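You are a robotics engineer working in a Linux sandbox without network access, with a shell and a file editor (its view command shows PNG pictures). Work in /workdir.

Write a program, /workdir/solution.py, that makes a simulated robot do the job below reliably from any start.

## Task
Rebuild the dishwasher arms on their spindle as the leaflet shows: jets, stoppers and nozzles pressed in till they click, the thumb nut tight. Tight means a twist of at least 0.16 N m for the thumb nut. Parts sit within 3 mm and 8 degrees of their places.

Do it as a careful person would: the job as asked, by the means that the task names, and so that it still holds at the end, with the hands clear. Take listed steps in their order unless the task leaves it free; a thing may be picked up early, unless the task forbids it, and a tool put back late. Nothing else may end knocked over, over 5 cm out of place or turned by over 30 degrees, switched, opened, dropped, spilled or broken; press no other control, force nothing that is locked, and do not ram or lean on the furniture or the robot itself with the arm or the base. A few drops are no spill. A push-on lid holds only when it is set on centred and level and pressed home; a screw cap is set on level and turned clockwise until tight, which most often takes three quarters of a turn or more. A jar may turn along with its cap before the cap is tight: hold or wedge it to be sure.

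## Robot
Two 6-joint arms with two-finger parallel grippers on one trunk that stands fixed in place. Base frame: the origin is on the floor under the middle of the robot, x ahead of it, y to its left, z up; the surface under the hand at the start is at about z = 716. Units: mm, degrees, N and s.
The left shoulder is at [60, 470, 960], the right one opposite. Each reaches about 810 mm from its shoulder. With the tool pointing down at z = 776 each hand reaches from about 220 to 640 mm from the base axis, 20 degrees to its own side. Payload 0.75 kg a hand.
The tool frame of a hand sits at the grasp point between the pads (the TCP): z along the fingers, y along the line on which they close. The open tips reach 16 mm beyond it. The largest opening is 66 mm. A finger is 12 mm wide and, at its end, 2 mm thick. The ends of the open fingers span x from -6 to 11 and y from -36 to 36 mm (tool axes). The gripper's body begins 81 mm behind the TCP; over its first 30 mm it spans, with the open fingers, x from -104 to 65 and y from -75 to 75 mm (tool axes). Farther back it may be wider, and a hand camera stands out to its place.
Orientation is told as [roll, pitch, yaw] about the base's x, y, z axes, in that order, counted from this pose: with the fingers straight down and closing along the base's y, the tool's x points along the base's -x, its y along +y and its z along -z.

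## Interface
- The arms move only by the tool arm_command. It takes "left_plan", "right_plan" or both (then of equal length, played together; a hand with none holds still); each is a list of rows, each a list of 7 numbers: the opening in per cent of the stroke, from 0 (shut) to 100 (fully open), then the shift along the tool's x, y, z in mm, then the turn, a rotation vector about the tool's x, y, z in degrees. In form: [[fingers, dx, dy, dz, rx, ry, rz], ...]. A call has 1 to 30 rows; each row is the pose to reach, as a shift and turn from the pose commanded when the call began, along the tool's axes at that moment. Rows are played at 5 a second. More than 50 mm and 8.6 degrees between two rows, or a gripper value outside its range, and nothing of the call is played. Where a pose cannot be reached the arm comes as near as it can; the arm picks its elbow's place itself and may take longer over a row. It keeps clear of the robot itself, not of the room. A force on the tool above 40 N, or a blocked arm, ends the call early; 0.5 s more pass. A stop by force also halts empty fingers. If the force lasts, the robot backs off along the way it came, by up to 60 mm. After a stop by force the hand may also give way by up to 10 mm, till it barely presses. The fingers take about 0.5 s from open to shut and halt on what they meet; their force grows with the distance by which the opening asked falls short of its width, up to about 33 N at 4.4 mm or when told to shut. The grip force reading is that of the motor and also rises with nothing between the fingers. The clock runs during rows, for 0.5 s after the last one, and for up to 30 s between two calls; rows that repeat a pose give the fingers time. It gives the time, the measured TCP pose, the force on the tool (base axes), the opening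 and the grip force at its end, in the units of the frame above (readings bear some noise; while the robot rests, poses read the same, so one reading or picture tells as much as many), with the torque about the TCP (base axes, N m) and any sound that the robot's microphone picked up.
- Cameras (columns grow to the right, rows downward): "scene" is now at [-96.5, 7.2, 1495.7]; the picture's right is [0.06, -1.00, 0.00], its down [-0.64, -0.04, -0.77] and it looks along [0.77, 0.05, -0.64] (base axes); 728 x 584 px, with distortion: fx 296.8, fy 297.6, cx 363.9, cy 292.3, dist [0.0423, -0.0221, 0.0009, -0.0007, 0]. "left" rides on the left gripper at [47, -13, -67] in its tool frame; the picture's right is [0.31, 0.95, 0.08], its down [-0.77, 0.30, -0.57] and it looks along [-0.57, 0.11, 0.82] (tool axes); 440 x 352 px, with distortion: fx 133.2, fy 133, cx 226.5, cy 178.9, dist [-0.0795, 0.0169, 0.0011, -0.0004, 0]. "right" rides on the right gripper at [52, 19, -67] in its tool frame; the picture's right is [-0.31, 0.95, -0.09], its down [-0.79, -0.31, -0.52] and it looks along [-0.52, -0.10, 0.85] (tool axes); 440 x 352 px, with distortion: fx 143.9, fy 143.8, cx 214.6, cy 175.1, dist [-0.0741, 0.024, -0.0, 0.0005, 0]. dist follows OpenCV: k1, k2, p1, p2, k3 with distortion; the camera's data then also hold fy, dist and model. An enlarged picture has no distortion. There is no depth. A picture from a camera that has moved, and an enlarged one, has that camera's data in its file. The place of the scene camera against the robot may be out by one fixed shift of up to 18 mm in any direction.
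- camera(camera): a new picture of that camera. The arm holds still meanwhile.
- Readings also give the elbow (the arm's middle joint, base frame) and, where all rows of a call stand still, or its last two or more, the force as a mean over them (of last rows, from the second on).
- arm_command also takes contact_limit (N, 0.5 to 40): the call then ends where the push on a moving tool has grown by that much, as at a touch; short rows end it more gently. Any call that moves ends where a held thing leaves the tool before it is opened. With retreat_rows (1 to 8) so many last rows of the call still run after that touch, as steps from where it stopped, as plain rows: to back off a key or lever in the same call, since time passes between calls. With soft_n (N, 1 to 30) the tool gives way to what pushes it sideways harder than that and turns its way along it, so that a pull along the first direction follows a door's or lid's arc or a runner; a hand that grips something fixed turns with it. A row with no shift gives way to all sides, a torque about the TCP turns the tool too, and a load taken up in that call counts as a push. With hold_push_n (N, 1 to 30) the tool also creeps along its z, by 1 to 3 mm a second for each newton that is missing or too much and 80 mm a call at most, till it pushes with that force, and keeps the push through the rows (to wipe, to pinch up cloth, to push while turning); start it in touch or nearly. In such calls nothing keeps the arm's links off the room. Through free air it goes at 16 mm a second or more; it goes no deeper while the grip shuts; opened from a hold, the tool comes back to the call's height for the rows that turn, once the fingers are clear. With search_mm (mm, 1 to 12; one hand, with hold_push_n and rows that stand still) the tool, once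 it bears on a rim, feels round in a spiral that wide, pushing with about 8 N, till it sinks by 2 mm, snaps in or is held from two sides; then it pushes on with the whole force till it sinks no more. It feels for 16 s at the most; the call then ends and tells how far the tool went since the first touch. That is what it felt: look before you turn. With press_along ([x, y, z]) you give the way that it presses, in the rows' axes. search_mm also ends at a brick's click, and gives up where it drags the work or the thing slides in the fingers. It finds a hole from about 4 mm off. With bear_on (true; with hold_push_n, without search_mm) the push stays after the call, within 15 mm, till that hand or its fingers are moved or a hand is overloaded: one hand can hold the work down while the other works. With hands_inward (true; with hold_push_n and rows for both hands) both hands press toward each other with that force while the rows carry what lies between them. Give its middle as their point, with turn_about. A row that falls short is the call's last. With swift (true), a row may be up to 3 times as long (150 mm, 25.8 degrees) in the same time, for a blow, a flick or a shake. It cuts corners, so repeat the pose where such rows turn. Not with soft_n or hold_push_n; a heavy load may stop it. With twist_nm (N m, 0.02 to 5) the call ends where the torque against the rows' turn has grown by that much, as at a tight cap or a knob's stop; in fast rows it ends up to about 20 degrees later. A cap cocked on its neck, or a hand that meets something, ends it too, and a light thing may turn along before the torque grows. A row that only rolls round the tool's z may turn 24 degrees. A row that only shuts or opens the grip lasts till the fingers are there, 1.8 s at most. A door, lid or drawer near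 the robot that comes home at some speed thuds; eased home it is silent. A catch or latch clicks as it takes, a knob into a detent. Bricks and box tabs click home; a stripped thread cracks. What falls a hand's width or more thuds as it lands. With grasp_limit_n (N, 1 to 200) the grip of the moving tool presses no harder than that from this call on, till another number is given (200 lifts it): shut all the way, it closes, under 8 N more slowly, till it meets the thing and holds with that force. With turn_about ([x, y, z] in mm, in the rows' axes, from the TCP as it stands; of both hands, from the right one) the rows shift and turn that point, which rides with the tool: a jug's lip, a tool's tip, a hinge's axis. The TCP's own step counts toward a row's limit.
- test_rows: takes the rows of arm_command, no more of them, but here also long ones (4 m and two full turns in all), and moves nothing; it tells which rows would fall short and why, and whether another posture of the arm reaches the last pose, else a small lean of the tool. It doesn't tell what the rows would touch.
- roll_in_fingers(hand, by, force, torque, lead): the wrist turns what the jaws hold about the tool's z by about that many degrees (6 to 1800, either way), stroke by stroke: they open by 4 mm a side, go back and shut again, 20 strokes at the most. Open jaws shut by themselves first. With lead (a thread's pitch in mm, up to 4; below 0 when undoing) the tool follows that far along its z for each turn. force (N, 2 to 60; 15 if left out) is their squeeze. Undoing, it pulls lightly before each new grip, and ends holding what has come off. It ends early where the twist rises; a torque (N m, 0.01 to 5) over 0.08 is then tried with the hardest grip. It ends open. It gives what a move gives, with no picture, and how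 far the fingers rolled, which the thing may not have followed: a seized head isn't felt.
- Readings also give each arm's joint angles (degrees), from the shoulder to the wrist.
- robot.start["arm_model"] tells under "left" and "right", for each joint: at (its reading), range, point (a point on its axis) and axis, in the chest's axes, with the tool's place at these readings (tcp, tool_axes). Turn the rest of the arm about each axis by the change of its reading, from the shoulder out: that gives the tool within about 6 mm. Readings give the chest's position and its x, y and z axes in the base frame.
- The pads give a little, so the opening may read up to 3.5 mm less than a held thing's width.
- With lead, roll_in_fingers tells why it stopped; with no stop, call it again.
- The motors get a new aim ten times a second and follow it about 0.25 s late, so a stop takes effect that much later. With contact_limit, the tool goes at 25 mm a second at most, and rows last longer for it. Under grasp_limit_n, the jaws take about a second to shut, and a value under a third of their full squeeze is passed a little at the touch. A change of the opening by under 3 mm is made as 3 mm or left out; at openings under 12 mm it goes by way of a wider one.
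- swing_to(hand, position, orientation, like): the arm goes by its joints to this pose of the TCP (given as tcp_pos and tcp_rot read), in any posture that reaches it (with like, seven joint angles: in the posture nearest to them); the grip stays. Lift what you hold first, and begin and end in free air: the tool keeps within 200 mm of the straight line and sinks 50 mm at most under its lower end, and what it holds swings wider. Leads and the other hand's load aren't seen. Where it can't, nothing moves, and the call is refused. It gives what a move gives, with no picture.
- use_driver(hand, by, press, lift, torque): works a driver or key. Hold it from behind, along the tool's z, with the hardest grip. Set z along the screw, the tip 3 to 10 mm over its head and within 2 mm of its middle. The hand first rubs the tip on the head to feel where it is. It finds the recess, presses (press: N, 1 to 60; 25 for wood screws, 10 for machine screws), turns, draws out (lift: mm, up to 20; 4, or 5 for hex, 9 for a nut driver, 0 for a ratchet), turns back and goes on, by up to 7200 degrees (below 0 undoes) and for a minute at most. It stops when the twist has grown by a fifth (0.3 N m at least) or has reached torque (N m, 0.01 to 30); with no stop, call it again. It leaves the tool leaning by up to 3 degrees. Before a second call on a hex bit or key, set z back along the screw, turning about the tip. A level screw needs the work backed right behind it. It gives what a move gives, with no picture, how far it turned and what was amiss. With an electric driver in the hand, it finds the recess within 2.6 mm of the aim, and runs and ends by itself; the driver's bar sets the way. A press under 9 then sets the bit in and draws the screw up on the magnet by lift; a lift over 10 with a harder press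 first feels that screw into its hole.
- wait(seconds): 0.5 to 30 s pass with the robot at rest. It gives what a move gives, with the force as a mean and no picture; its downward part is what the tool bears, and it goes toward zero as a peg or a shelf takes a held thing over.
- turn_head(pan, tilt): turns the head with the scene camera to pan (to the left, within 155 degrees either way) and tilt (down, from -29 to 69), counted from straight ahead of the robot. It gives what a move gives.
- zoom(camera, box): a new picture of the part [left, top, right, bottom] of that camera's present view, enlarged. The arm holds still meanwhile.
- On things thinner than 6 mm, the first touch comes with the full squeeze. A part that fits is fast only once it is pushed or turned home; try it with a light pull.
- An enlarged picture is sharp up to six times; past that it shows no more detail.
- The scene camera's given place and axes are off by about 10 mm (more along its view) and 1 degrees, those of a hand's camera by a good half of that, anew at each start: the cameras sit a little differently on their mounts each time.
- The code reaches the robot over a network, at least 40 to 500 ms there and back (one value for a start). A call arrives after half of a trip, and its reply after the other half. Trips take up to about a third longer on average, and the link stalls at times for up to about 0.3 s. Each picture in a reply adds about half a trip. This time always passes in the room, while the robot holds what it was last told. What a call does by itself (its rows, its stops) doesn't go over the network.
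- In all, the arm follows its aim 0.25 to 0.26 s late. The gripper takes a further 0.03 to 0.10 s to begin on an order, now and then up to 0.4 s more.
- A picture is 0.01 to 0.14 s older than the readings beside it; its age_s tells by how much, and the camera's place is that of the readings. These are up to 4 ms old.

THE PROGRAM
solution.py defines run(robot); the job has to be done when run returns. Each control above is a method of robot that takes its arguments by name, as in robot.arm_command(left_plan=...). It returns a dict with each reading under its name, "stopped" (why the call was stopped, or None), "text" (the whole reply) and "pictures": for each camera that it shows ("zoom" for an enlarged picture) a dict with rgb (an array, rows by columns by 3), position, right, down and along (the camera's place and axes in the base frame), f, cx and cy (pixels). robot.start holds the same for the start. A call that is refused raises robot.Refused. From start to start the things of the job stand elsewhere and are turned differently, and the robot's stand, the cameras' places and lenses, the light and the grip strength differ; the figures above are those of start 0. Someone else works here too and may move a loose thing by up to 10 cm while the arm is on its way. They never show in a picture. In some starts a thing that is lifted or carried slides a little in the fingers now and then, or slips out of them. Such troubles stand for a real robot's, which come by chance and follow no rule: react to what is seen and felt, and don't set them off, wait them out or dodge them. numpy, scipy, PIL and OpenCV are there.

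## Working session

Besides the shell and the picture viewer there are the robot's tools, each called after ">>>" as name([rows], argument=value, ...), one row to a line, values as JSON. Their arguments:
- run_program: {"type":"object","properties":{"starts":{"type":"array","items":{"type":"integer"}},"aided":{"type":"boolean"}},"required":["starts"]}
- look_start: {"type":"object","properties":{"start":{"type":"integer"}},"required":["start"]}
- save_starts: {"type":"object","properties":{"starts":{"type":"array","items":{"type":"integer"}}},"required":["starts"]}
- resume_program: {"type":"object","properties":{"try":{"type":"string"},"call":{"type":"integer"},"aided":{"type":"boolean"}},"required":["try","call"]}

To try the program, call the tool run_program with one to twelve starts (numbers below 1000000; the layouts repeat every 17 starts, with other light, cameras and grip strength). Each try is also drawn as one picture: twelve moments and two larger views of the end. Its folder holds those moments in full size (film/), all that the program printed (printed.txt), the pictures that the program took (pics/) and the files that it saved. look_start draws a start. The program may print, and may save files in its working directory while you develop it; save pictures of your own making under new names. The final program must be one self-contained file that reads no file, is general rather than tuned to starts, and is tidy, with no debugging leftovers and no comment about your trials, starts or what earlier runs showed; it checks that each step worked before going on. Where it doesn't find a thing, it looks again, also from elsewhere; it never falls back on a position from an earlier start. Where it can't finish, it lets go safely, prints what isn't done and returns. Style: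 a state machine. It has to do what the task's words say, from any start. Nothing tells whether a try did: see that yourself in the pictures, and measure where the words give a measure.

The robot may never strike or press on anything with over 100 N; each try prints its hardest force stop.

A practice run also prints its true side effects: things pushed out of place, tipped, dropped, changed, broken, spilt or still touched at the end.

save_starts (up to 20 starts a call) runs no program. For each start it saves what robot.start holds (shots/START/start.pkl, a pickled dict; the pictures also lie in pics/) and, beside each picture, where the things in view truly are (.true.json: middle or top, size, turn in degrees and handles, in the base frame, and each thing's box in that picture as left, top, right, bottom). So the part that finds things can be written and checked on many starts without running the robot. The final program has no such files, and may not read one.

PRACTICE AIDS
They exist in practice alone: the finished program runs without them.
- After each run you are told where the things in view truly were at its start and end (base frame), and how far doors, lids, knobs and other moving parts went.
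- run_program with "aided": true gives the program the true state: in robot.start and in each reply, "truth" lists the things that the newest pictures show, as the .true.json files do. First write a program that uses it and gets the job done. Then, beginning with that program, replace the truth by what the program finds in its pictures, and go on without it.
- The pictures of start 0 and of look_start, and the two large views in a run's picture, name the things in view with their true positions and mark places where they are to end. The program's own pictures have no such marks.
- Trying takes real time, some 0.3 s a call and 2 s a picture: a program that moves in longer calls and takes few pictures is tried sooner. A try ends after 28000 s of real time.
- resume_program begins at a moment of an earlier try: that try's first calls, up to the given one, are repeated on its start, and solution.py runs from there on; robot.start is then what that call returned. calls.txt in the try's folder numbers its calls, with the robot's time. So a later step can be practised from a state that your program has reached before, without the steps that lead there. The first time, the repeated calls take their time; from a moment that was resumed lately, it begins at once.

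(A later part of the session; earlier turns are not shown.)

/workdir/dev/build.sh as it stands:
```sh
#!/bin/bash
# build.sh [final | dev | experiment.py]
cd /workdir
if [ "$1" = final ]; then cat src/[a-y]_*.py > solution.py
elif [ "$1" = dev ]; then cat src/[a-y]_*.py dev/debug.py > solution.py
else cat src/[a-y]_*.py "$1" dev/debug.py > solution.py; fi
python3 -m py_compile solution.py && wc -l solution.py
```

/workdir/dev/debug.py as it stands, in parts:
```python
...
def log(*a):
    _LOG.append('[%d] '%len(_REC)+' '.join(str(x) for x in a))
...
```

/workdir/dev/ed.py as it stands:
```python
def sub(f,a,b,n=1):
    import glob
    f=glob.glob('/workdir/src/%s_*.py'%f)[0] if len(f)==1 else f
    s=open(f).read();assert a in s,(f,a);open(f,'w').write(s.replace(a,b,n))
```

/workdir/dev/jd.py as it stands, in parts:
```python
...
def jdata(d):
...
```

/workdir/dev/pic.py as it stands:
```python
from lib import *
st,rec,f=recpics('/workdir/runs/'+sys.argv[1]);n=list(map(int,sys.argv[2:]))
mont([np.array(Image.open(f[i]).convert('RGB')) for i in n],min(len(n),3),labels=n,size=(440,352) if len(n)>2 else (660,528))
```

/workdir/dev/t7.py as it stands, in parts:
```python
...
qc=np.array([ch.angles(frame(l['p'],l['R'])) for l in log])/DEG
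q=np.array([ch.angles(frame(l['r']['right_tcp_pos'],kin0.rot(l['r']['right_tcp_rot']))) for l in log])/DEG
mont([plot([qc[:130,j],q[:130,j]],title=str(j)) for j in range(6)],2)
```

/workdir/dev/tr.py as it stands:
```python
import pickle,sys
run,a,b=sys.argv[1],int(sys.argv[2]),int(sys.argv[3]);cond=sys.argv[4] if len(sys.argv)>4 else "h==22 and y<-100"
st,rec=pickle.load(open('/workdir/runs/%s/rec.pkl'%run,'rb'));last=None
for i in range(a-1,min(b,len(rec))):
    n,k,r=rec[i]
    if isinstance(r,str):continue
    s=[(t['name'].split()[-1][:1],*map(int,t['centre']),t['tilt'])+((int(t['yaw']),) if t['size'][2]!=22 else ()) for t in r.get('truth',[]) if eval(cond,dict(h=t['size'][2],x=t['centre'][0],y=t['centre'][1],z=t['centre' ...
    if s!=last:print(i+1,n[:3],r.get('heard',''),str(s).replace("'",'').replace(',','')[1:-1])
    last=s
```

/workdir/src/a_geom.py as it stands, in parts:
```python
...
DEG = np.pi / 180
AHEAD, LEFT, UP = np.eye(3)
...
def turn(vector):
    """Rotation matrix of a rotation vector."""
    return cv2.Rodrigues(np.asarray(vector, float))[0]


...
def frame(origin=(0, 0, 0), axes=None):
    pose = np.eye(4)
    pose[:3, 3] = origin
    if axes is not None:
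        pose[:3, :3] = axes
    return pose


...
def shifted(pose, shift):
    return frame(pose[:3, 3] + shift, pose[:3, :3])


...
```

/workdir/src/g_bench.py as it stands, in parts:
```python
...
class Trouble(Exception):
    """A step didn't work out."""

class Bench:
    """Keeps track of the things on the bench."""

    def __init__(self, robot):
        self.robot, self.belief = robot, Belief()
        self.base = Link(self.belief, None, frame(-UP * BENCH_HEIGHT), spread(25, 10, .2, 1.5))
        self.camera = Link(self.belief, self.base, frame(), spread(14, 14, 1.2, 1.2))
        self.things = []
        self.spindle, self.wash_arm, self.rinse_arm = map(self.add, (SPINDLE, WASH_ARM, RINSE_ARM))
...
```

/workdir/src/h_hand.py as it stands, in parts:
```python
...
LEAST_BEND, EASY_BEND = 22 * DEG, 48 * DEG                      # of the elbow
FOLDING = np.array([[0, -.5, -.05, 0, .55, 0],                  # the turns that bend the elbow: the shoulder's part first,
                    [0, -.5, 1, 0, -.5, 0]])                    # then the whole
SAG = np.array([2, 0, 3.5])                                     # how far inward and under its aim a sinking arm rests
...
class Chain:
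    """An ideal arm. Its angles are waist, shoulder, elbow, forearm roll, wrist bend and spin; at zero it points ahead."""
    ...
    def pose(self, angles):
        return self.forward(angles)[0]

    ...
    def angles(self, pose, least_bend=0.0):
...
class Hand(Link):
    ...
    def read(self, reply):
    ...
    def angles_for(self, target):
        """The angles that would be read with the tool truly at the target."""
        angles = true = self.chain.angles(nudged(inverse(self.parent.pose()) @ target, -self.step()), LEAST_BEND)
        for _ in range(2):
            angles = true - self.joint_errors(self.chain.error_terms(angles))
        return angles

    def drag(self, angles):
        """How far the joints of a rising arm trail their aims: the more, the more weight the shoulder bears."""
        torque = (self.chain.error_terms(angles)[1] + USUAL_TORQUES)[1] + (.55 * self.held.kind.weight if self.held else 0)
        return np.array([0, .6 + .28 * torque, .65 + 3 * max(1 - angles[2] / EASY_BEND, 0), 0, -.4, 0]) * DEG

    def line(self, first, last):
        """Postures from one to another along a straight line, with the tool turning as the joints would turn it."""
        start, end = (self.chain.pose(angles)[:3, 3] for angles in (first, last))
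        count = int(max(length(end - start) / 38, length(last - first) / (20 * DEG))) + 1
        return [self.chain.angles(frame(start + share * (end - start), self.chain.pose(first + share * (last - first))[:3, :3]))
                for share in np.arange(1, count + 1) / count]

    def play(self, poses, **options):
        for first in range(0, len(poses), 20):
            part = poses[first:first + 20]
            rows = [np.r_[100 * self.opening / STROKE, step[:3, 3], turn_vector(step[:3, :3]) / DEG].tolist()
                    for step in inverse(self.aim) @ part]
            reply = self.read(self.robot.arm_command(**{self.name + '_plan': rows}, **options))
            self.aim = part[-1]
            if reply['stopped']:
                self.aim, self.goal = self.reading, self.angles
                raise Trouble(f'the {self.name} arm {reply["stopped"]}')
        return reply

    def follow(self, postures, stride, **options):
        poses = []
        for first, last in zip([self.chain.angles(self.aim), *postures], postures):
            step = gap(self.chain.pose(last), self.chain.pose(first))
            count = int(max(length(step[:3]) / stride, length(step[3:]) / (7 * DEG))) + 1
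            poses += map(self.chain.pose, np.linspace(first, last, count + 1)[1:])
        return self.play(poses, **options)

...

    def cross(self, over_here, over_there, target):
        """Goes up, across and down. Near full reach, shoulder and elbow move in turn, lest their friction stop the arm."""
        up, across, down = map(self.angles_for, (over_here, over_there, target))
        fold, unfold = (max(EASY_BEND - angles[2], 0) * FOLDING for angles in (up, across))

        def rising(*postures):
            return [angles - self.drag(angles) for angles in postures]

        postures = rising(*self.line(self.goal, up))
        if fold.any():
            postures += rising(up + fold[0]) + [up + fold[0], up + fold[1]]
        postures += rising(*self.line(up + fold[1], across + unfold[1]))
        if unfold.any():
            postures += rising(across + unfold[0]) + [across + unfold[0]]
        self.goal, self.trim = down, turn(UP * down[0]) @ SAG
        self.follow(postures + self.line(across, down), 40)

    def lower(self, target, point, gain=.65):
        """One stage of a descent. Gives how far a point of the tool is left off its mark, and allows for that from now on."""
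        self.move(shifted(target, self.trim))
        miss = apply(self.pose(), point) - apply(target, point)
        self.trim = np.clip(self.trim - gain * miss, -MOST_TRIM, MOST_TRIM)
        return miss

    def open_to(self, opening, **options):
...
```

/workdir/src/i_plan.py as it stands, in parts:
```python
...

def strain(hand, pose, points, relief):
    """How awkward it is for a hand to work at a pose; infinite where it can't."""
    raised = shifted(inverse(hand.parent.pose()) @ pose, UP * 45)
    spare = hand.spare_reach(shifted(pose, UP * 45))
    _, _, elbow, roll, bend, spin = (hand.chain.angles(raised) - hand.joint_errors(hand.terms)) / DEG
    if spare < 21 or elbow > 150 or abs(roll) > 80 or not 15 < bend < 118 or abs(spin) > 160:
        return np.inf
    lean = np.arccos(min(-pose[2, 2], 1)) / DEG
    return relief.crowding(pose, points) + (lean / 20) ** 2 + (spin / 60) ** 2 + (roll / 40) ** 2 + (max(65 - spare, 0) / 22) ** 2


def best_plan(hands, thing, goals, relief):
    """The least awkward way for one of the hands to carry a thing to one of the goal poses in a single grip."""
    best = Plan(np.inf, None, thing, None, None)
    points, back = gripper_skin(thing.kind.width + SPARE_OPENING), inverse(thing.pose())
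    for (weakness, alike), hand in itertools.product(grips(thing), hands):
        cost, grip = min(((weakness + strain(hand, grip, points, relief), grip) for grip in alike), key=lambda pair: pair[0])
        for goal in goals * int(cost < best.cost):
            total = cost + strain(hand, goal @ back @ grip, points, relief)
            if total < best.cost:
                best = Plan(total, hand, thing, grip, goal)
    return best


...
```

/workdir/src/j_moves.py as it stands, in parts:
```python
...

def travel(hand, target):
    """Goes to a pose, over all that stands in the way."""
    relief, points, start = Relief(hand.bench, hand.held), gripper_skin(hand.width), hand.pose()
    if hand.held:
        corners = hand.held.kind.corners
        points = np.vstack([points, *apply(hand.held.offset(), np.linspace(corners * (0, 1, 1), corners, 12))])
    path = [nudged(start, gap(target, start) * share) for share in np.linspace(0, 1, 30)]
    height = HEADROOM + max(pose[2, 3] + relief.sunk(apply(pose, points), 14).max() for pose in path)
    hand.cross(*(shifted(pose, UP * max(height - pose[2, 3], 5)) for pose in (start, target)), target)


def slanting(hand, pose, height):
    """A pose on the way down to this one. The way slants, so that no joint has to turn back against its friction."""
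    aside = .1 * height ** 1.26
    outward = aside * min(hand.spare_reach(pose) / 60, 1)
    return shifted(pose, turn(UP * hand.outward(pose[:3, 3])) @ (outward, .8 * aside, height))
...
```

>>> run_program(starts=[5,7], aided=true)

```text
start 5: the program ran to its end; ended at 154 s after 118 calls; force stops 1, the hardest at 40 N; side effects: arm wash is still touched; picture: runs/023_start5/film.png
truly, at the start (base frame, mm): thrust washer middle [601.0, 76.0, 725.0], turned -73.0 degrees; wash arm middle [614.0, -158.0, 735.0], turned -86.0 degrees; spacer bush middle [580.0, -470.0, 730.0], turned -95.0 degrees; rinse arm middle [550.0, -150.0, 732.0], turned -83.0 degrees; wash jet middle [294.0, -455.0, 739.0], turned 38.0 degrees; wash jet middle [382.0, -438.0, 739.0], turned -3.0 degrees; wash jet middle [338.0, -447.0, 739.0], turned -111.0 degrees; wash jet middle [391.0, -481.0, 739.0], turned 2.0 degrees; wash jet middle [348.0, 38.0, 740.0], turned 108.0 degrees; wash jet middle [370.0, 76.0, 739.0], turned 134.0 degrees; clean-out stopper middle [448.0, 30.0, 739.0], turned -2.0 degrees; clean-out stopper middle [425.0, -7.0, 739.0], turned 12.0 degrees; rinse nozzle middle [346.0, -490.0, 739.0], turned 42.0 degrees; rinse nozzle middle [386.0, 16.0, 739.0], turned 109.0 degrees; rinse nozzle middle [409.0, 53.0, 739.0], turned -161.0 degrees; rinse nozzle middle [302.0, -499.0, 739.0], turned -103.0 degrees
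truly, at the end (base frame, mm): thrust washer middle [466.0, -156.0, 760.0], turned -155.0 degrees; wash arm middle [609.0, -160.0, 794.0], turned -86.0 degrees; spacer bush middle [580.0, -470.0, 730.0], turned -95.0 degrees; rinse arm middle [550.0, -150.0, 732.0], turned -83.0 degrees; wash jet middle [294.0, -455.0, 739.0], turned 38.0 degrees; wash jet middle [382.0, -438.0, 739.0], turned -3.0 degrees; wash jet middle [338.0, -447.0, 739.0], turned -111.0 degrees; wash jet middle [391.0, -481.0, 739.0], turned 2.0 degrees; wash jet middle [348.0, 38.0, 740.0], turned 108.0 degrees; wash jet middle [370.0, 76.0, 739.0], turned 134.0 degrees; clean-out stopper middle [448.0, 30.0, 739.0], turned -2.0 degrees; clean-out stopper middle [425.0, -7.0, 739.0], turned 12.0 degrees; rinse nozzle middle [346.0, -490.0, 739.0], turned 42.0 degrees; rinse nozzle middle [386.0, 16.0, 739.0], turned 109.0 degrees; rinse nozzle middle [409.0, 53.0, 739.0], turned -161.0 degrees; rinse nozzle middle [302.0, -499.0, 739.0], turned -103.0 degrees

start 7: the program ran to its end; ended at 132 s after 115 calls; force stops 1, the hardest at 40 N; side effects: arm wash is still touched; picture: runs/023_start7/film.png
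truly, at the start (base frame, mm): thrust washer middle [584.0, 70.0, 722.0], turned -121.0 degrees; wash arm middle [558.0, -155.0, 732.0], turned -99.0 degrees; spacer bush middle [546.0, -498.0, 727.0], turned -104.0 degrees; rinse arm middle [616.0, -195.0, 729.0], turned -101.0 degrees; wash jet middle [476.0, -460.0, 736.0], turned 2.0 degrees; wash jet middle [507.0, -429.0, 736.0], turned -130.0 degrees; wash jet middle [385.0, 132.0, 736.0], turned -61.0 degrees; wash jet middle [476.0, -397.0, 736.0], turned -72.0 degrees; wash jet middle [413.0, -396.0, 736.0], turned -67.0 degrees; wash jet middle [418.0, 79.0, 736.0], turned -62.0 degrees; clean-out stopper middle [330.0, 100.0, 736.0], turned -150.0 degrees; clean-out stopper middle [341.0, 142.0, 736.0], turned -82.0 degrees; rinse nozzle middle [444.0, -365.0, 736.0], turned 8.0 degrees; rinse nozzle middle [428.0, 121.0, 736.0], turned 123.0 degrees; rinse nozzle middle [374.0, 89.0, 736.0], turned 118.0 degrees; rinse nozzle middle [445.0, -428.0, 736.0], turned 102.0 degrees
truly, at the end (base frame, mm): thrust washer middle [467.0, -169.0, 757.0], turned -178.0 degrees; wash arm middle [548.0, -161.0, 743.0], turned -100.0 degrees; spacer bush middle [546.0, -498.0, 727.0], turned -104.0 degrees; rinse arm middle [616.0, -195.0, 729.0], turned -101.0 degrees; wash jet middle [476.0, -460.0, 736.0], turned 2.0 degrees; wash jet middle [507.0, -429.0, 736.0], turned -130.0 degrees; wash jet middle [385.0, 132.0, 736.0], turned -61.0 degrees; wash jet middle [476.0, -397.0, 736.0], turned -72.0 degrees; wash jet middle [413.0, -396.0, 736.0], turned -67.0 degrees; wash jet middle [418.0, 79.0, 736.0], turned -62.0 degrees; clean-out stopper middle [330.0, 100.0, 736.0], turned -150.0 degrees; clean-out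 stopper middle [341.0, 142.0, 736.0], turned -82.0 degrees; rinse nozzle middle [444.0, -365.0, 736.0], turned 8.0 degrees; rinse nozzle middle [428.0, 121.0, 736.0], turned 123.0 degrees; rinse nozzle middle [374.0, 89.0, 736.0], turned 118.0 degrees; rinse nozzle middle [445.0, -428.0, 736.0], turned 102.0 degrees
```

```bash
cd /workdir; for d in runs/023*; do echo $d; grep "RES\|TROUBLE\|Error\|heard\|PLAN\|RELAY" $d/log.txt | sed 's/  */ /g;s/\. / /g;s/\[ /[/g;s/\.0 / /g;s/RES //;s/\(\.[0-9]\)[0-9]*/\1/g' | cut -c1-330; done
```

```text
runs/023_start5
[26] nuts [array([602.1, 238.3]), array([463.5, 131 ])] []
[26] PLAN thrust washer (0, 0, 35) inf None
[26] RELAY 9.1 left
[58] PLAN thrust washer (0, 0, 35) 0.1 right
[101] PLAN wash arm (0, 0, 41) 10.7 right
[118] TROUBLE the right arm stopped in row 4 (right hand): the force on the tool passed its limit at 40 N (the readings are from after the stop); the commanded pose is now the measured one
runs/023_start7
[26] nuts [array([610.9, 205.9]), array([585.6, 109.4])] []
[26] PLAN thrust washer (0, 0, 35) inf None
[26] RELAY 6.3 left
[57] PLAN thrust washer (0, 0, 35) 0.0 right
[99] PLAN wash arm (0, 0, 41) 4.3 right
[115] TROUBLE the right arm stopped in row 2 (right hand): the force on the tool passed its limit at 40 N (the readings are from after the stop); the commanded pose is now the measured one
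```

```bash
cd /workdir; dev/lg 023_start7 111 115 see; dev/lg 023_start5 114 118 see; cat dev/jd2.py; cd dev; python3 jd2.py 023_start7 111 115; python3 jd2.py 023_start5 115 118; cd ..; python3 dev/tr.py 023_start7 111 115 'name=="wash arm"'
```

```text
[111] r 2 [89 3 -1 16] -> [559.8 -154.6 746.8] F [5 3 5] w 58.7 
[111] final [0.6 -0.03 1.57]
[112] r 2 [0 0 0 0] -> [560.0 -155.0 746.4] F [-3 -1 7] w 46.6 
[113] held [3.45 -0.2 25.13] [-0.08 0.01 -1.]
[114] r 6 [0 -21 -5 -72] -> [555.2 -157.7 757.4] F [18 10 -22] w 46.4 
[114] STATE thread 130.7
[115] r 16 [0 29 89 -92] -> [550.3 -160.2 757.7] F [12 7 -2] w 46.4 stopped in row 2 (right hand): the force on the tool passed its limit at 40 N (the readings are from a
[115] TROUBLE the right arm stopped in row 2 (right hand): the force on the tool passed its limit at 40 N (the readings are from after the stop); the commanded pose is no
[115] STATE recover 131.6
[114] r 2 [89 6 0 14] -> [610.7 -161.9 741.0] F [-22 -8 5] w 58.5 
[114] final [-3.02 -1.87 -3.44]
[115] r 2 [0 0 0 0] -> [611.6 -161.7 739.6] F [-10 -4 4] w 46.4 
[116] held [2.62 -0.08 19.9] [-0.41 0.02 -0.91]
[117] r 5 [0 -36 -11 -64] -> [614.5 -161.3 775.0] F [10 4 -12] w 46.4 
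[117] STATE thread 152.3
[118] r 19 [0 -22 153 -88] -> [608.4 -164.7 799.2] F [10 5 0] w 46.4 stopped in row 4 (right hand): the force on the tool passed its limit at 40 N (the readings are from 
[118] TROUBLE the right arm stopped in row 4 (right hand): the force on the tool passed its limit at 40 N (the readings are from after the stop); the commanded pose is no
[118] STATE recover 153.7
from jd import *
d,a,b=sys.argv[1],int(sys.argv[2]),int(sys.argv[3])
st,rec=pickle.load(open('/workdir/runs/%s/rec.pkl'%d,'rb'))
for x in jdata(d):
    if a<=x['i']<=b:
        c=Chain(st['arm_model'][x['h']],st['chest position'])
        _,pl,ax=c.forward(x['q']*DEG);t=np.cross(ax,pl[4]-pl[:-1])[:3]/1000@x['F']
        print(x['i'],x['q'][[1,2,4]].round(1),'dc',x['dc'][[1,2,4]].round(1),'e',x['e'][[1,2,4]].round(1),'t',t[1:].round(1),'%.0f'%length(x['F']))
111 [-16.7  36.6  65.6] dc [ 1.5  0.3 -1.7] e [-0.3 -0.  -0.1] t [-3.2 -2.2] 8
112 [-16.7  36.7  65.5] dc [0. 0. 0.] e [-0.3 -0.1 -0. ] t [-3.9 -1.6] 8
114 [-17.4  35.8  69.1] dc [-6.4 -1.5  3.6] e [-6.  -0.7  0. ] t [12.8  4.4] 30
115 [-11.2  29.8  59.8] dc [0. 0. 0.] e [-1.   0.2 -0.5] t [-2.1 -0.2] 11
117 [-14.3  29.   63.3] dc [-6.3 -1.1  3.4] e [-4.2 -0.1 -0.6] t [7.2 2.7] 16
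111 arm  (a 558 -155 732 0 -99)
114 arm  (a 553 -158 743 1 -100)
115 arm  (a 548 -161 743 3 -100)
```

```bash
cd /workdir/dev; cat jd.py | head -30; python3 - <<'E'
from jd import *
for d,n in(('023_start5',118),('023_start7',115)):
    st,rec=pickle.load(open('/workdir/runs/%s/rec.pkl'%d,'rb'))
    c=Chain(st['arm_model']['right'],st['chest position'])
    X=[x for x in jdata(d) if x['h']=='right'];x=[x for x in X if x['i']==n-1][0]
    A=c.pose((x['q']+x['e'])*DEG);print(d,(x['q']+x['e'])[[1,2,4]].round(1))
    for r in rec[n-1][1]['right_plan'][:8]:print((c.angles(A@frame(r[1:4],turn(np.array(r[4:])*DEG)))/DEG)[[1,2,4]].round(1),end=' ')
    print()
    for i in(n-2,n-1):print(rec[i][2]['right_joint angles'],rec[i][2]['right_tcp_rot'])
    print([(x['i'],*x['q'][[1,2]].round(),x['e'][1].round(1)) for x in X if x['e'][1]<-1.5].__repr__().replace('np.float64',''))
E
```

```text
from lib import *
def rd(r,h):return frame(r[h+'_tcp_pos'],Rotation.from_euler('xyz',r[h+'_tcp_rot'],degrees=True).as_matrix()@FINGERS_DOWN)
def jdata(d):
    st,rec=pickle.load(open('/workdir/runs/'+d+'/rec.pkl','rb'));out=[];aim={};prev={}
    ch={h:Chain(st['arm_model'][h],st['chest position']) for h in('left','right')}
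    for i,(n,k,r) in enumerate(rec):
        if isinstance(r,str):continue
        if n=='swing_to':
            h=k['hand'];aim[h]=frame(k['position'],Rotation.from_euler('xyz',k['orientation'],degrees=True).as_matrix()@FINGERS_DOWN);prev[h]=ch[h].angles(rd(r,h))
        if n=='arm_command':
            h='left' if 'left_plan' in k else 'right'
            if h not in aim:continue
            if r['stopped'] or 'hold_push_n' in k:del aim[h];continue
            rows=np.array(k[h+'_plan']);a0=aim[h];aim[h]=a0@frame(rows[-1,1:4],turn(rows[-1,4:]*DEG))
            c=ch[h];q=c.angles(rd(r,h));qc=c.angles(aim[h]);_,pl,ax=c.forward(q)
            J=np.c_[np.cross(ax,pl[-1]-pl[:-1])/1000,ax];tau=J@np.r_[r[h+'_wrist_force'],r[h+'_ft_torque']]
            out.append(dict(i=i+1,h=h,q=q/DEG,e=(qc-q)/DEG,dq=(q-prev[h])/DEG,dc=(qc-c.angles(a0))/DEG,tau=tau,g=c.error_terms(q)[1]+USUAL_TORQUES,n=len(rows),w=r[h+'_gripper_width'],F=np.array(r[h+'_wrist_force'])));prev[h]=q
    return out
def scat(x,y,c=None,size=(440,290),title=''):
    W,H=size;im=np.full((H,W,3),255,np.uint8);X=lambda v:(v-x.min())/np.ptp(x)*(W-16)+8;Y=lambda v:H-8-(v-y.min())/np.ptp(y)*(H-26)
    cv2.line(im,(0,int(Y(0))),(W,int(Y(0))),(190,)*3);cv2.line(im,(int(X(0)),0),(int(X(0)),H),(190,)*3);cv2.rectangle(im,(0,0),(W-1,H-1),(0,0,0))
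    for i,(a,b) in enumerate(zip(X(x),Y(y))):cv2.circle(im,(int(a),int(b)),2,[(0,0,255),(255,0,0),(0,160,0),(0,0,0),(200,0,200),(0,180,200)][0 if c is None else int(c[i])],-1)
    cv2.putText(im,'%s x %.2f..%.2f y %.2f..%.2f'%(title,x.min(),x.max(),y.min(),y.max()),(3,12),0,.45,(0,0,0));return im
if __name__=='__main__':
    D=[[x for x in jdata(d) if x['h']=='right'] for d in('011_start1','011_start2')];c=np.concatenate([[i]*len(d) for i,d in enumerate(D)]);D=sum(D,[])
    A=lambda k:np.array([x[k] for x in D]);ims=[]
    for j in range(6):ims.append(scat(np.clip(A('dq')[:,j],-3,3),A('e')[:,j],c,title='e vs dq %d'%j))
    for j in range(6):ims.append(scat(A('tau')[:,j],A('e')[:,j],c,title='e vs tau %d'%j))
    mont(ims,3)
023_start5 [-18.4  28.9  62.7]
[-21.3  27.8  66.2] [-23.3  25.1  70.3] [-24.3  20.1  75.5] [-27.4  19.8  79. ] [-30.6  19.5  82.5] [-33.8  19.1  86. ] [-36.9  18.8  89.6] [-35.   19.9  89.4] 
[23.4, 64.6, 0.0, 40.0, 20.8, 63.3, -62.7] [-0.1, -22.9, 78.6]
[23.4, 63.4, 0.0, 37.2, 19.6, 69.9, -60.2] [2.4, -21.0, 77.8]
[(75, (-31.0), (61.0), (-2.8)), (79, (-37.0), (52.0), (-1.6)), (101, (-34.0), (59.0), (-2.8)), (117, (-14.0), (29.0), (-4.2))]
023_start7 [-23.4  35.1  69.1]
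[-26.   33.5  73.9] [-27.9  30.5  79.3] [-28.9  25.5  85.6] [-32.3  25.1  89.4] [-35.7  24.8  93.2] [-39.   24.4  96.9] [-37.2  25.4  96.7] [-35.4  26.4  96.5] 
[30.7, 61.5, 0.0, 46.8, 5.0, 69.3, -34.4] [2.6, -4.6, 63.2]
[30.7, 61.5, 0.0, 46.8, 5.0, 71.0, -34.3] [3.5, -3.2, 63.2]
[(73, (-29.0), (58.0), (-3.1)), (99, (-36.0), (63.0), (-2.8)), (114, (-17.0), (36.0), (-6.0))]
```

```bash
cd /workdir; cat dev/t9.py; python3 - <<'E'
import sys;sys.path.insert(0,'/workdir/dev')
from ed import sub
import re
s=open('/workdir/src/h_hand.py').read()
a=s.index('    def cross(');b=s.index('    def lower(')
s=s[:a]+'''    def cross(self, over_here, over_there, target):
        """Goes up, across and down. Near full reach, shoulder and elbow move in turn, lest their friction stop the arm."""
        def bent(angles, bend, part=1):
            return angles + max(bend - angles[2], 0) * FOLDING[part]

        def rising(*postures):
            return [angles - self.drag(angles) for angles in postures]

        down = self.angles_for(target)
        up = bent(self.angles_for(over_here), min(self.angles[2] - 2 * DEG, EASY_BEND))
        across = bent(self.angles_for(over_there), min(down[2] - 2 * DEG, EASY_BEND))
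        if up[2] < EASY_BEND - DEG:
            self.follow(rising(self.angles, bent(up, EASY_BEND, 0)), 12)
            postures = [self.angles, self.angles, bent(up, EASY_BEND), bent(up, EASY_BEND)]
        else:
            postures = rising(*self.line(self.goal, up))
        postures += rising(*self.line(bent(up, EASY_BEND), bent(across, EASY_BEND)))
        if across[2] < EASY_BEND - DEG:
            self.follow(postures + rising(bent(across, EASY_BEND, 0)), 30)
            postures = [self.angles, self.angles, across]
        self.goal, self.trim = down, turn(UP * down[0]) @ SAG
        self.follow(postures + self.line(across, down), 40)

'''+s[b:]
open('/workdir/src/h_hand.py','w').write(s)
sub('h',"raise Trouble(f'the {self.name} arm {reply[\"stopped\"]}')","raise (Halted if 'force' in reply['stopped'] else Trouble)(f'the {self.name} arm {reply[\"stopped\"]}')")
sub('h',".65 + 3 * max(1 - angles[2] / EASY_BEND, 0)",".65 + 1.5 * max(1 - angles[2] / EASY_BEND, 0)")
sub('g','''class Bench:''','''class Halted(Trouble):
    """An arm stopped on force, which its own friction can bring about."""


class Bench:''')
sub('j','''def travel(hand, target):
''','''def travel(hand, target, tries=4):
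''')
sub('j','''    hand.cross(*(shifted(pose, UP * max(height - pose[2, 3], 5)) for pose in (start, target)), target)
''','''    try:
        hand.cross(*(shifted(pose, UP * max(height - pose[2, 3], 5)) for pose in (start, target)), target)
    except Halted:
        if not tries:
            raise
        travel(hand, target, tries - 1)
''')
sub('i',"def strain(hand, pose, points, relief):","def strain(hand, pose, points, relief, weight=0.0):")
sub('i',"+ (max(65 - spare, 0) / 22) ** 2","+ (max(70 - spare, 0) / 20) ** 2 * (1 + weight)")
sub('i',"strain(hand, grip, points, relief)","strain(hand, grip, points, relief, thing.kind.weight)")
sub('i',"strain(hand, goal @ back @ grip, points, relief)","strain(hand, goal @ back @ grip, points, relief, thing.kind.weight)")
E
ls /tmp/bench*.pkl | wc -l
```

```text
import os;os.environ['OPENBLAS_NUM_THREADS']='1'
from lib import *
ims=[]
for s in range(17):
    b,L,R=loadbench(s);o=[];t0=time.time()
    ims.append(np.dstack([(np.sqrt(Relief(b).heights.T[::-1,::-1]/280)*255).astype(np.uint8)]*3))
    for t in(b.small[0],b.small[1],b.small[2],b.small[3]):
        if t.found:p=best_plan([L,R],t,spun(flat(320,-40),t.kind),Relief(b,t));o.append('%.1f'%p.cost)
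    for t,z in((b.wash_arm,41),(b.rinse_arm,83)):
        rel=Relief(b,t);p=best_plan([L,R],t,spun(b.spindle.pose()@frame(UP*z),t.kind),rel)
        o.append('| %.1f'%p.cost+(' %s crowd %.1f lean %.0f z %.0f q %s'%(p.hand.name[0],rel.crowding(p.grip,gripper_skin(t.kind.width+11)),np.degrees(np.arccos(-p.grip[2,2])),apply(p.grip,PINCH)[2],(p.hand.angles_for(p.grip)/DEG).round().astype(int)[2:]) if p.hand else ''))
        t.put(b.spindle,frame(UP*(z+12)),spread())
    print(s,*o,'%.0fs'%(time.time()-t0))
mont(ims[:12],4,size=(399,231))
17
```

```bash
cd /workdir/dev; sed -i 's/^    for t in(b.small\[0\].*/    for t in ():/' t9.py; python3 t9.py | sed 's/  */ /g;s/crowd/c/g;s/lean/l/g'
```

```text
0 | 27.8 r c 0.7 l 40 z 13 q [40 46 52 91] | 23.5 r c 0.0 l 40 z 18 q [ 37 34 34 -53] 1s
1 | 15.6 r c 3.0 l 30 z 13 q [ 48 34 50 -78] | 19.6 r c 0.0 l 40 z 18 q [ 42 42 37 -67] 1s
2 | 8.7 r c 0.0 l 25 z 13 q [ 50 26 48 -66] | 10.1 r c 3.0 l 20 z 10 q [ 52 23 56 -84] 1s
3 | 7.1 r c 0.7 l 15 z 13 q [ 54 17 54 107] | 11.8 r c 0.7 l 30 z 14 q [ 46 27 41 -54] 1s
4 | 16.6 r c 3.0 l 35 z 17 q [54 43 52 85] | 8.3 r c 0.0 l 25 z 10 q [ 46 24 46 -57] 1s
5 | 21.0 r c 0.7 l 35 z 13 q [ 44 39 48 -78] | 11.0 r c 3.0 l 25 z 10 q [ 52 29 53 -82] 1s
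6 | 5.3 r c 0.7 l 20 z 13 q [ 56 19 45 -55] | 12.3 r c 0.0 l 30 z 14 q [ 45 29 43 -59] 1s
7 | 8.5 r c 3.0 l 15 z 21 q [ 52 11 50 -40] | 5.8 r c 0.0 l 25 z 10 q [ 51 21 41 -46] 1s
8 | 10.0 r c 0.7 l 30 z 13 q [ 55 35 45 -75] | 10.2 r c 0.0 l 30 z 14 q [ 48 28 41 -56] 1s
9 | 2.7 r c 0.7 l 10 z 17 q [ 56 -4 69 -22] | 1.0 r c 0.0 l 5 z 10 q [ 58 3 54 -35] 1s
10 | 4.4 r c 0.7 l 10 z 13 q [ 53 10 56 -65] | 9.8 r c 0.7 l 30 z 14 q [ 50 26 37 -50] 1s
11 | 2.8 r c 0.0 l 15 z 13 q [ 57 13 48 -48] | 8.5 r c 3.0 l 5 z 18 q [ 47 -2 69 -23] 1s
12 | 11.4 r c 3.0 l 20 z 21 q [ 54 22 54 -77] | 4.2 r c 0.0 l 20 z 10 q [ 53 20 48 -58] 1s
13 | 8.1 r c 3.0 l 20 z 13 q [ 55 22 51 -71] | 16.7 r c 0.0 l 40 z 18 q [ 50 48 43 -83] 1s
14 | 7.0 r c 0.7 l 15 z 17 q [53 17 61 89] | 13.5 r c 0.0 l 30 z 14 q [ 44 31 49 -70] 1s
15 | 7.7 r c 0.7 l 20 z 13 q [ 53 23 54 -79] | 7.5 r c 0.0 l 25 z 10 q [ 47 19 42 -44] 1s
16 | 11.0 r c 0.7 l 30 z 13 q [ 51 33 46 -73] | 23.4 r c 3.0 l 40 z 18 q [ 41 35 33 -54] 1s
```

View /workdir/pics/m.png

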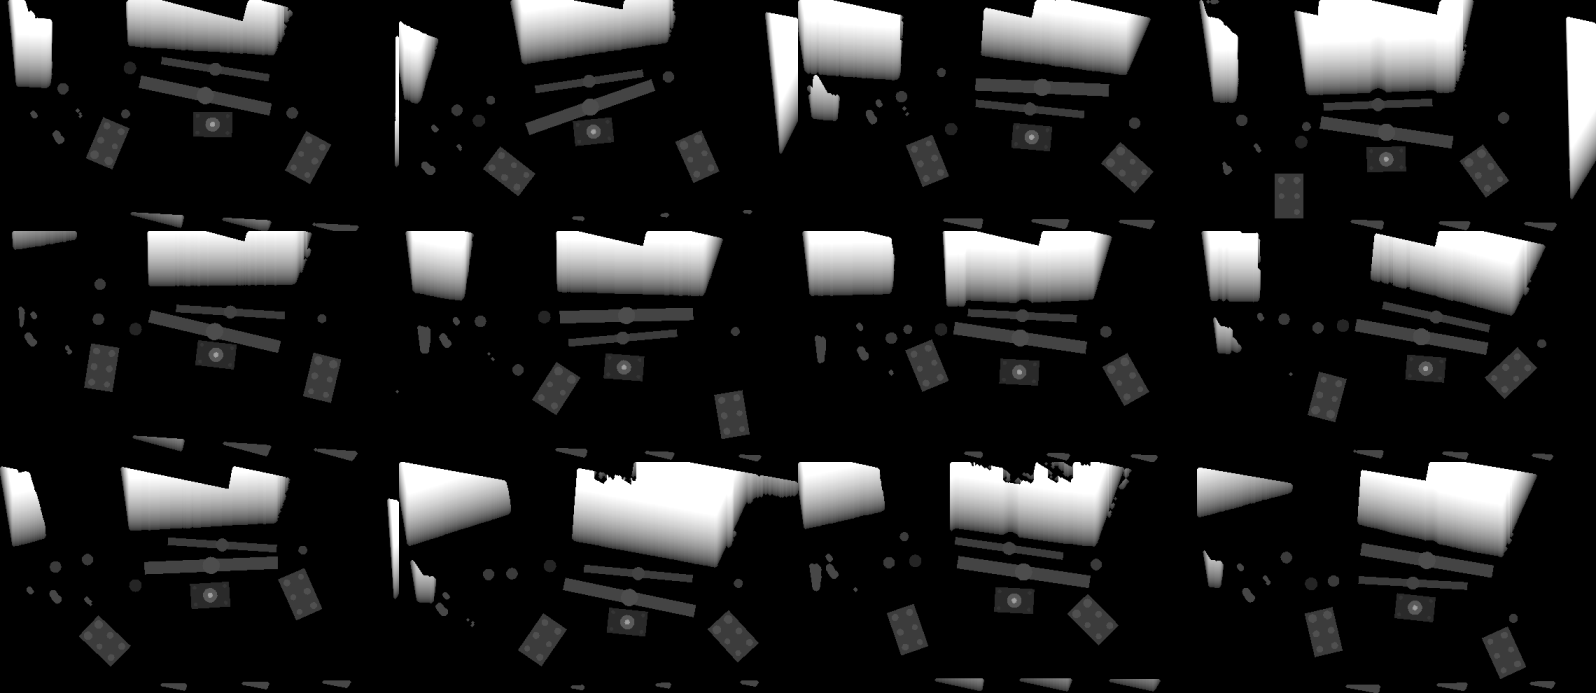

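```bash
cd /workdir; dev/build.sh dev/x8.py
```

```text
1411 solution.py
```

>>> run_program(starts=[5,7], aided=true)

```text
start 5: the program ran to its end; ended at 228 s after 189 calls; force stops 1, the hardest at 41 N; side effects: none; picture: runs/024_start5/film.png
truly, at the start (base frame, mm): thrust washer middle [601.0, 76.0, 725.0], turned -73.0 degrees; wash arm middle [614.0, -158.0, 735.0], turned -86.0 degrees; spacer bush middle [580.0, -470.0, 730.0], turned -95.0 degrees; rinse arm middle [550.0, -150.0, 732.0], turned -83.0 degrees; wash jet middle [294.0, -455.0, 739.0], turned 38.0 degrees; wash jet middle [382.0, -438.0, 739.0], turned -3.0 degrees; wash jet middle [338.0, -447.0, 739.0], turned -111.0 degrees; wash jet middle [391.0, -481.0, 739.0], turned 2.0 degrees; wash jet middle [348.0, 38.0, 740.0], turned 108.0 degrees; wash jet middle [370.0, 76.0, 739.0], turned 134.0 degrees; clean-out stopper middle [448.0, 30.0, 739.0], turned -2.0 degrees; clean-out stopper middle [425.0, -7.0, 739.0], turned 12.0 degrees; rinse nozzle middle [346.0, -490.0, 739.0], turned 42.0 degrees; rinse nozzle middle [386.0, 16.0, 739.0], turned 109.0 degrees; rinse nozzle middle [409.0, 53.0, 739.0], turned -161.0 degrees; rinse nozzle middle [302.0, -499.0, 739.0], turned -103.0 degrees
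truly, at the end (base frame, mm): thrust washer middle [466.0, -156.0, 760.0], turned -127.0 degrees; wash arm middle [466.0, -155.0, 776.0], turned -88.0 degrees; spacer bush middle [580.0, -470.0, 730.0], turned -95.0 degrees; rinse arm middle [550.0, -150.0, 732.0], turned -83.0 degrees; wash jet middle [289.0, -454.0, 739.0], turned 37.0 degrees; wash jet middle [379.0, -438.0, 739.0], turned -4.0 degrees; wash jet middle [334.0, -445.0, 739.0], turned -111.0 degrees; wash jet middle [470.0, -290.0, 784.0], turned 13.0 degrees; wash jet middle [348.0, 38.0, 740.0], turned 108.0 degrees; wash jet middle [370.0, 76.0, 739.0], turned 134.0 degrees; clean-out stopper middle [448.0, 30.0, 739.0], turned -2.0 degrees; clean-out stopper middle [425.0, -7.0, 739.0], turned 12.0 degrees; rinse nozzle middle [342.0, -487.0, 739.0], turned 42.0 degrees; rinse nozzle middle [386.0, 16.0, 739.0], turned 109.0 degrees; rinse nozzle middle [409.0, 53.0, 739.0], turned -161.0 degrees; rinse nozzle middle [298.0, -497.0, 739.0], turned -104.0 degrees
ion.py", line 1334, in _ch
    s=_choose(self)
  File "solution.py", line 1261, in choose
    log('  lean', np.arccos(-self.plan.grip[2, 2].clip(-1, 1)) / DEG)
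                             ~~~~~~~~~~~~~~^^^^^^
TypeError: 'NoneType' object is not subscriptable

start 7: the program ran to its end; ended at 186 s after 184 calls; force stops 0; side effects: the hand isn't clear of arm jet1; picture: runs/024_start7/film.png
truly, at the start (base frame, mm): thrust washer middle [584.0, 70.0, 722.0], turned -121.0 degrees; wash arm middle [558.0, -155.0, 732.0], turned -99.0 degrees; spacer bush middle [546.0, -498.0, 727.0], turned -104.0 degrees; rinse arm middle [616.0, -195.0, 729.0], turned -101.0 degrees; wash jet middle [476.0, -460.0, 736.0], turned 2.0 degrees; wash jet middle [507.0, -429.0, 736.0], turned -130.0 degrees; wash jet middle [385.0, 132.0, 736.0], turned -61.0 degrees; wash jet middle [476.0, -397.0, 736.0], turned -72.0 degrees; wash jet middle [413.0, -396.0, 736.0], turned -67.0 degrees; wash jet middle [418.0, 79.0, 736.0], turned -62.0 degrees; clean-out stopper middle [330.0, 100.0, 736.0], turned -150.0 degrees; clean-out stopper middle [341.0, 142.0, 736.0], turned -82.0 degrees; rinse nozzle middle [444.0, -365.0, 736.0], turned 8.0 degrees; rinse nozzle middle [428.0, 121.0, 736.0], turned 123.0 degrees; rinse nozzle middle [374.0, 89.0, 736.0], turned 118.0 degrees; rinse nozzle middle [445.0, -428.0, 736.0], turned 102.0 degrees
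truly, at the end (base frame, mm): thrust washer middle [467.0, -169.0, 757.0], turned -178.0 degrees; wash arm middle [468.0, -168.0, 773.0], turned -93.0 degrees; spacer bush middle [546.0, -498.0, 727.0], turned -104.0 degrees; rinse arm middle [616.0, -195.0, 729.0], turned -101.0 degrees; wash jet middle [460.0, -303.0, 781.0], turned 25.0 degrees; wash jet middle [505.0, -430.0, 736.0], turned -131.0 degrees; wash jet middle [385.0, 132.0, 736.0], turned -61.0 degrees; wash jet middle [474.0, -397.0, 736.0], turned -74.0 degrees; wash jet middle [411.0, -395.0, 736.0], turned -68.0 degrees; wash jet middle [418.0, 79.0, 736.0], turned -62.0 degrees; clean-out stopper middle [330.0, 100.0, 736.0], turned -150.0 degrees; clean-out stopper middle [341.0, 142.0, 736.0], turned -82.0 degrees; rinse nozzle middle [443.0, -365.0, 736.0], turned 7.0 degrees; rinse nozzle middle [428.0, 121.0, 736.0], turned 123.0 degrees; rinse nozzle middle [374.0, 89.0, 736.0], turned 118.0 degrees; rinse nozzle middle [442.0, -427.0, 736.0], turned 100.0 degrees
ion.py", line 1334, in _ch
    s=_choose(self)
  File "solution.py", line 1261, in choose
    log('  lean', np.arccos(-self.plan.grip[2, 2].clip(-1, 1)) / DEG)
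                             ~~~~~~~~~~~~~~^^^^^^
TypeError: 'NoneType' object is not subscriptable
```

```bash
cd /workdir; cat > dev/sm <<'E'
#!/bin/bash
# sm RUNPREFIX [pattern]
for d in /workdir/runs/$1*; do basename $d; grep "${2:-RES\|TROUBLE\|Error\|heard\|PLAN\|RELAY}" $d/log.txt | sed 's/  */ /g;s/\. / /g;s/\[ /[/g;s/\.0 / /g;s/RES //;s/\(\.[0-9]\)[0-9]*/\1/g;s/(the readings are.*//;s/; the commanded.*//;s/, / /g;s/arm_ //' | cut -c1-${W:-200}; done
E
chmod +x dev/sm; W=420 dev/sm 024
```

```text
024_start5
[25] nuts [array([592.2 233.5]) array([455.2 124.1])] []
[25] PLAN thrust washer (0 0 35) inf None
[25] RELAY 9.8 left
[59] PLAN thrust washer (0 0 35) 0.0 right
[102] PLAN wash arm (0 0 41) 22.8 right
[121] TROUBLE the right arm stopped in row 9 (right hand): the force on the tool passed its limit at 41 N 
[146] PLAN jet (135 0 10) 0.0 right
[182] r 1 [0 0 0 3] -> [466.3 -290.5 793.6] F [4 -1 18] w 16.4 {'heard': 'snap' 'stops so far': '1 the hardest at 41 N'}
[189] PLAN jet (95 0 10) inf None
TypeError: 'NoneType' object is not subscriptable
024_start7
[26] nuts [array([612.1 210.8]) array([586.9 114.4])] []
[26] PLAN thrust washer (0 0 35) inf None
[26] RELAY 7.3 left
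[59] PLAN thrust washer (0 0 35) 0.0 right
[101] PLAN wash arm (0 0 41) 9.8 right
[142] PLAN jet (135 0 10) 0.0 right
[178] r 1 [0 1 0 3] -> [466.2 -303.8 791.6] F [8 1 20] w 16.7 {'heard': 'snap'}
[184] PLAN jet (95 0 10) inf None
TypeError: 'NoneType' object is not subscriptable
```

```bash
cd /workdir; dev/lg 024_start5 118 124 'see'; dev/lg 024_start5 175 189; dev/lg 024_start7 173 184 ' r 1 '; python3 dev/tr.py 024_start5 178 189 'z>770'; cd dev; rm -f ../pics/m.png; python3 pic.py 024_start5 171 177 188
```

```text
[118] held [-6.87 0.01 25.38] [0.63 -0.01 -0.78]
[119] r 5 [0 45 7 -48] -> [611.5 -166.7 776.6] F [26 10 -14] w 46.4 
[119] STATE thread 157.3
[120] r 11 [0 75 0 -94] -> [607.1 -166.6 890.7] F [-3 -1 -14] w 46.4 
[121] r 11 [0 -17 -150 10] -> [573.6 -170.8 855.2] F [-23 -8 -4] w 46.4 stopped in row 9 (right hand): the force on the tool passed its limit at 41 N (the readings are fr
[121] TROUBLE the right arm stopped in row 9 (right hand): the force on the tool passed its limit at 41 N (the readings are from after the stop); the commanded pose is no
[122] r 7 [0 31 -112 -39] -> [470.2 -142.6 911.3] F [4 2 2] w 46.4 {'stops so far': '1 the hardest at 41 N'}
[123] r 2 [0 -12 1 6] -> [468.9 -146.7 899.5] F [4 3 3] w 46.4 {'stops so far': '1 the hardest at 41 N'}
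[124] stage 42 miss [4.8 3.8 8.3] after look [5.6 5. 8.8]
[175] r 1 [0 0 0 3] -> [461.6 -290.7 804.7] F [4 2 6] w 16.4 {'stops so far': '1 the hardest at 41 N'}
[175] sink 6 [0.4 -0.6 5.6] -0.10000000000000053
[176] r 1 [0 0 0 3] -> [462.2 -290.6 801.1] F [5 2 6] w 16.4 {'stops so far': '1 the hardest at 41 N'}
[176] sink 3 [1. -0.5 2.] 0.20000000000000018
[177] r 1 [0 0 0 3] -> [462.5 -290.6 799.0] F [4 2 6] w 16.4 {'stops so far': '1 the hardest at 41 N'}
[177] sink 0 [1.4 -0.5 -0.1] 0.2999999999999998
[178] r 1 [0 0 0 3] -> [462.5 -290.5 796.8] F [4 2 7] w 16.4 {'stops so far': '1 the hardest at 41 N'}
[178] sink -3 [1.4 -0.4 -2.3] 0.7999999999999998
[179] r 1 [0 0 0 3] -> [463.2 -290.3 795.2] F [6 3 9] w 16.4 {'stops so far': '1 the hardest at 41 N'}
[179] sink -6 [2.2 -0.2 -3.9] 3.1000000000000005
[180] r 1 [0 1 0 3] -> [464.3 -290.2 794.9] F [4 1 11] w 16.4 {'stops so far': '1 the hardest at 41 N'}
[180] sink -9 [3.5 -0.1 -4.2] 4.8999999999999995
[181] r 1 [0 0 0 3] -> [465.1 -290.0 794.2] F [4 -1 15] w 16.4 {'stops so far': '1 the hardest at 41 N'}
[181] sink -12 [4.4 0.1 -4.9] 8.399999999999999
[182] r 1 [0 0 0 3] -> [466.3 -290.5 793.6] F [4 -1 18] w 16.4 {'heard': 'snap' 'stops so far': '1 the hardest at 41 N'}
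[182] sink -15 [5.8 -0.4 -5.5] 12.100000000000001
[183] r 1 [0 0 0 3] -> [467.4 -290.3 793.6] F [-1 -3 20] w 16.4 {'stops so far': '1 the hardest at 41 N'}
[183] sink -18 [7. -0.2 -5.5] 13.5
[184] r 1 [0 0 0 3] -> [468.3 -290.5 793.3] F [2 -3 24] w 16.4 {'stops so far': '1 the hardest at 41 N'}
[184] sink -21 [8. -0.3 -5.8] 17.400000000000002
[186] r 4 [0 -20 -6 -31] -> [473.0 -290.1 795.8] F [-10 -5 -3] w 16.4 {'stops so far': '1 the hardest at 41 N'}
[187] r 2 [44 0 0 0] -> [473.3 -289.7 796.1] F [-8 -4 -4] w 29.2 {'stops so far': '1 the hardest at 41 N'}
[188] see spin:79 wash:100 rins:100 jet:75 cam [0.1 -0.4 0.2 -0. 0.1 0.]
[189] r 4 [44 -13 -3 -47] -> [480.0 -286.6 836.9] F [-1 0 -7] w 29.2 {'stops so far': '1 the hardest at 41 N'}
[189] STATE choose 227.8
[189] PLAN jet (95 0 10) inf None
[189] Traceback (most recent call last):
[173] sink -3 [0.4 0.3 -2.6] 2.1999999999999993
[174] sink -6 [0.9 0.4 -3.9] 4.799999999999999
[175] sink -9 [2. 0.9 -4.] 7.0
[176] sink -12 [3.1 0.6 -4.8] 10.799999999999999
[177] sink -15 [4.6 0.5 -5.] 13.499999999999998
[178] sink -18 [5. 0.2 -6.2] 14.6
[179] sink -21 [5.7 0.3 -7.1] 19.1
[181] r 3 [0 -13 -3 -22] -> [466.7 -304.0 791.1] F [-3 0 4] w 16.7 
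[182] r 2 [44 0 0 0] -> [467.5 -306.2 791.5] F [-4 -4 1] w 28.4 
[183] see spin:78 wash:76 rins:93 tray:98 jet:94 jet:100 jet:82 nozz:99 cam [-0.5 -0.4 -0.3 0. -0.1 0.1]
[184] r 4 [44 -7 -1 -45] -> [466.5 -305.7 821.2] F [-2 0 -10] w 28.6 
[184] STATE choose 185.6
[184] PLAN jet (95 0 10) inf None
[184] Traceback (most recent call last):
178 arm  (a 466 -156 777 2 -93) (j 459 -291 781 1)
179 arm  (a 466 -156 777 3 -93) (j 459 -291 780 1)
180 arm  (a 466 -156 777 3 -92) (j 461 -291 780 2)
181 arm  (a 466 -156 777 3 -92) (j 462 -291 779 2)
182 arm snap (a 466 -156 777 3 -91) (j 463 -291 779 2)
183 arm  (a 466 -156 777 3 -91) (j 464 -291 778 2)
184 arm  (a 466 -156 777 3 -90) (j 465 -291 778 2)
186 arm  (a 466 -156 777 2 -88) (j 470 -291 781 3)
187 arm  (a 466 -156 777 2 -88) (j 470 -291 780 2)
189 arm  (a 466 -155 776 0 -88) (j 470 -290 784 0)Traceback (most recent call last):
  File "/workdir/dev/pic.py", line 3, in <module>
    mont([np.array(Image.open(f[i]).convert('RGB')) for i in n],min(len(n),3),labels=n,size=(440,352) if len(n)>2 else (660,528))
                              ~^^^
KeyError: 177
```

View /workdir/pics/m.png

```text
The path /workdir/pics/m.png does not exist. Please provide a valid path.
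```

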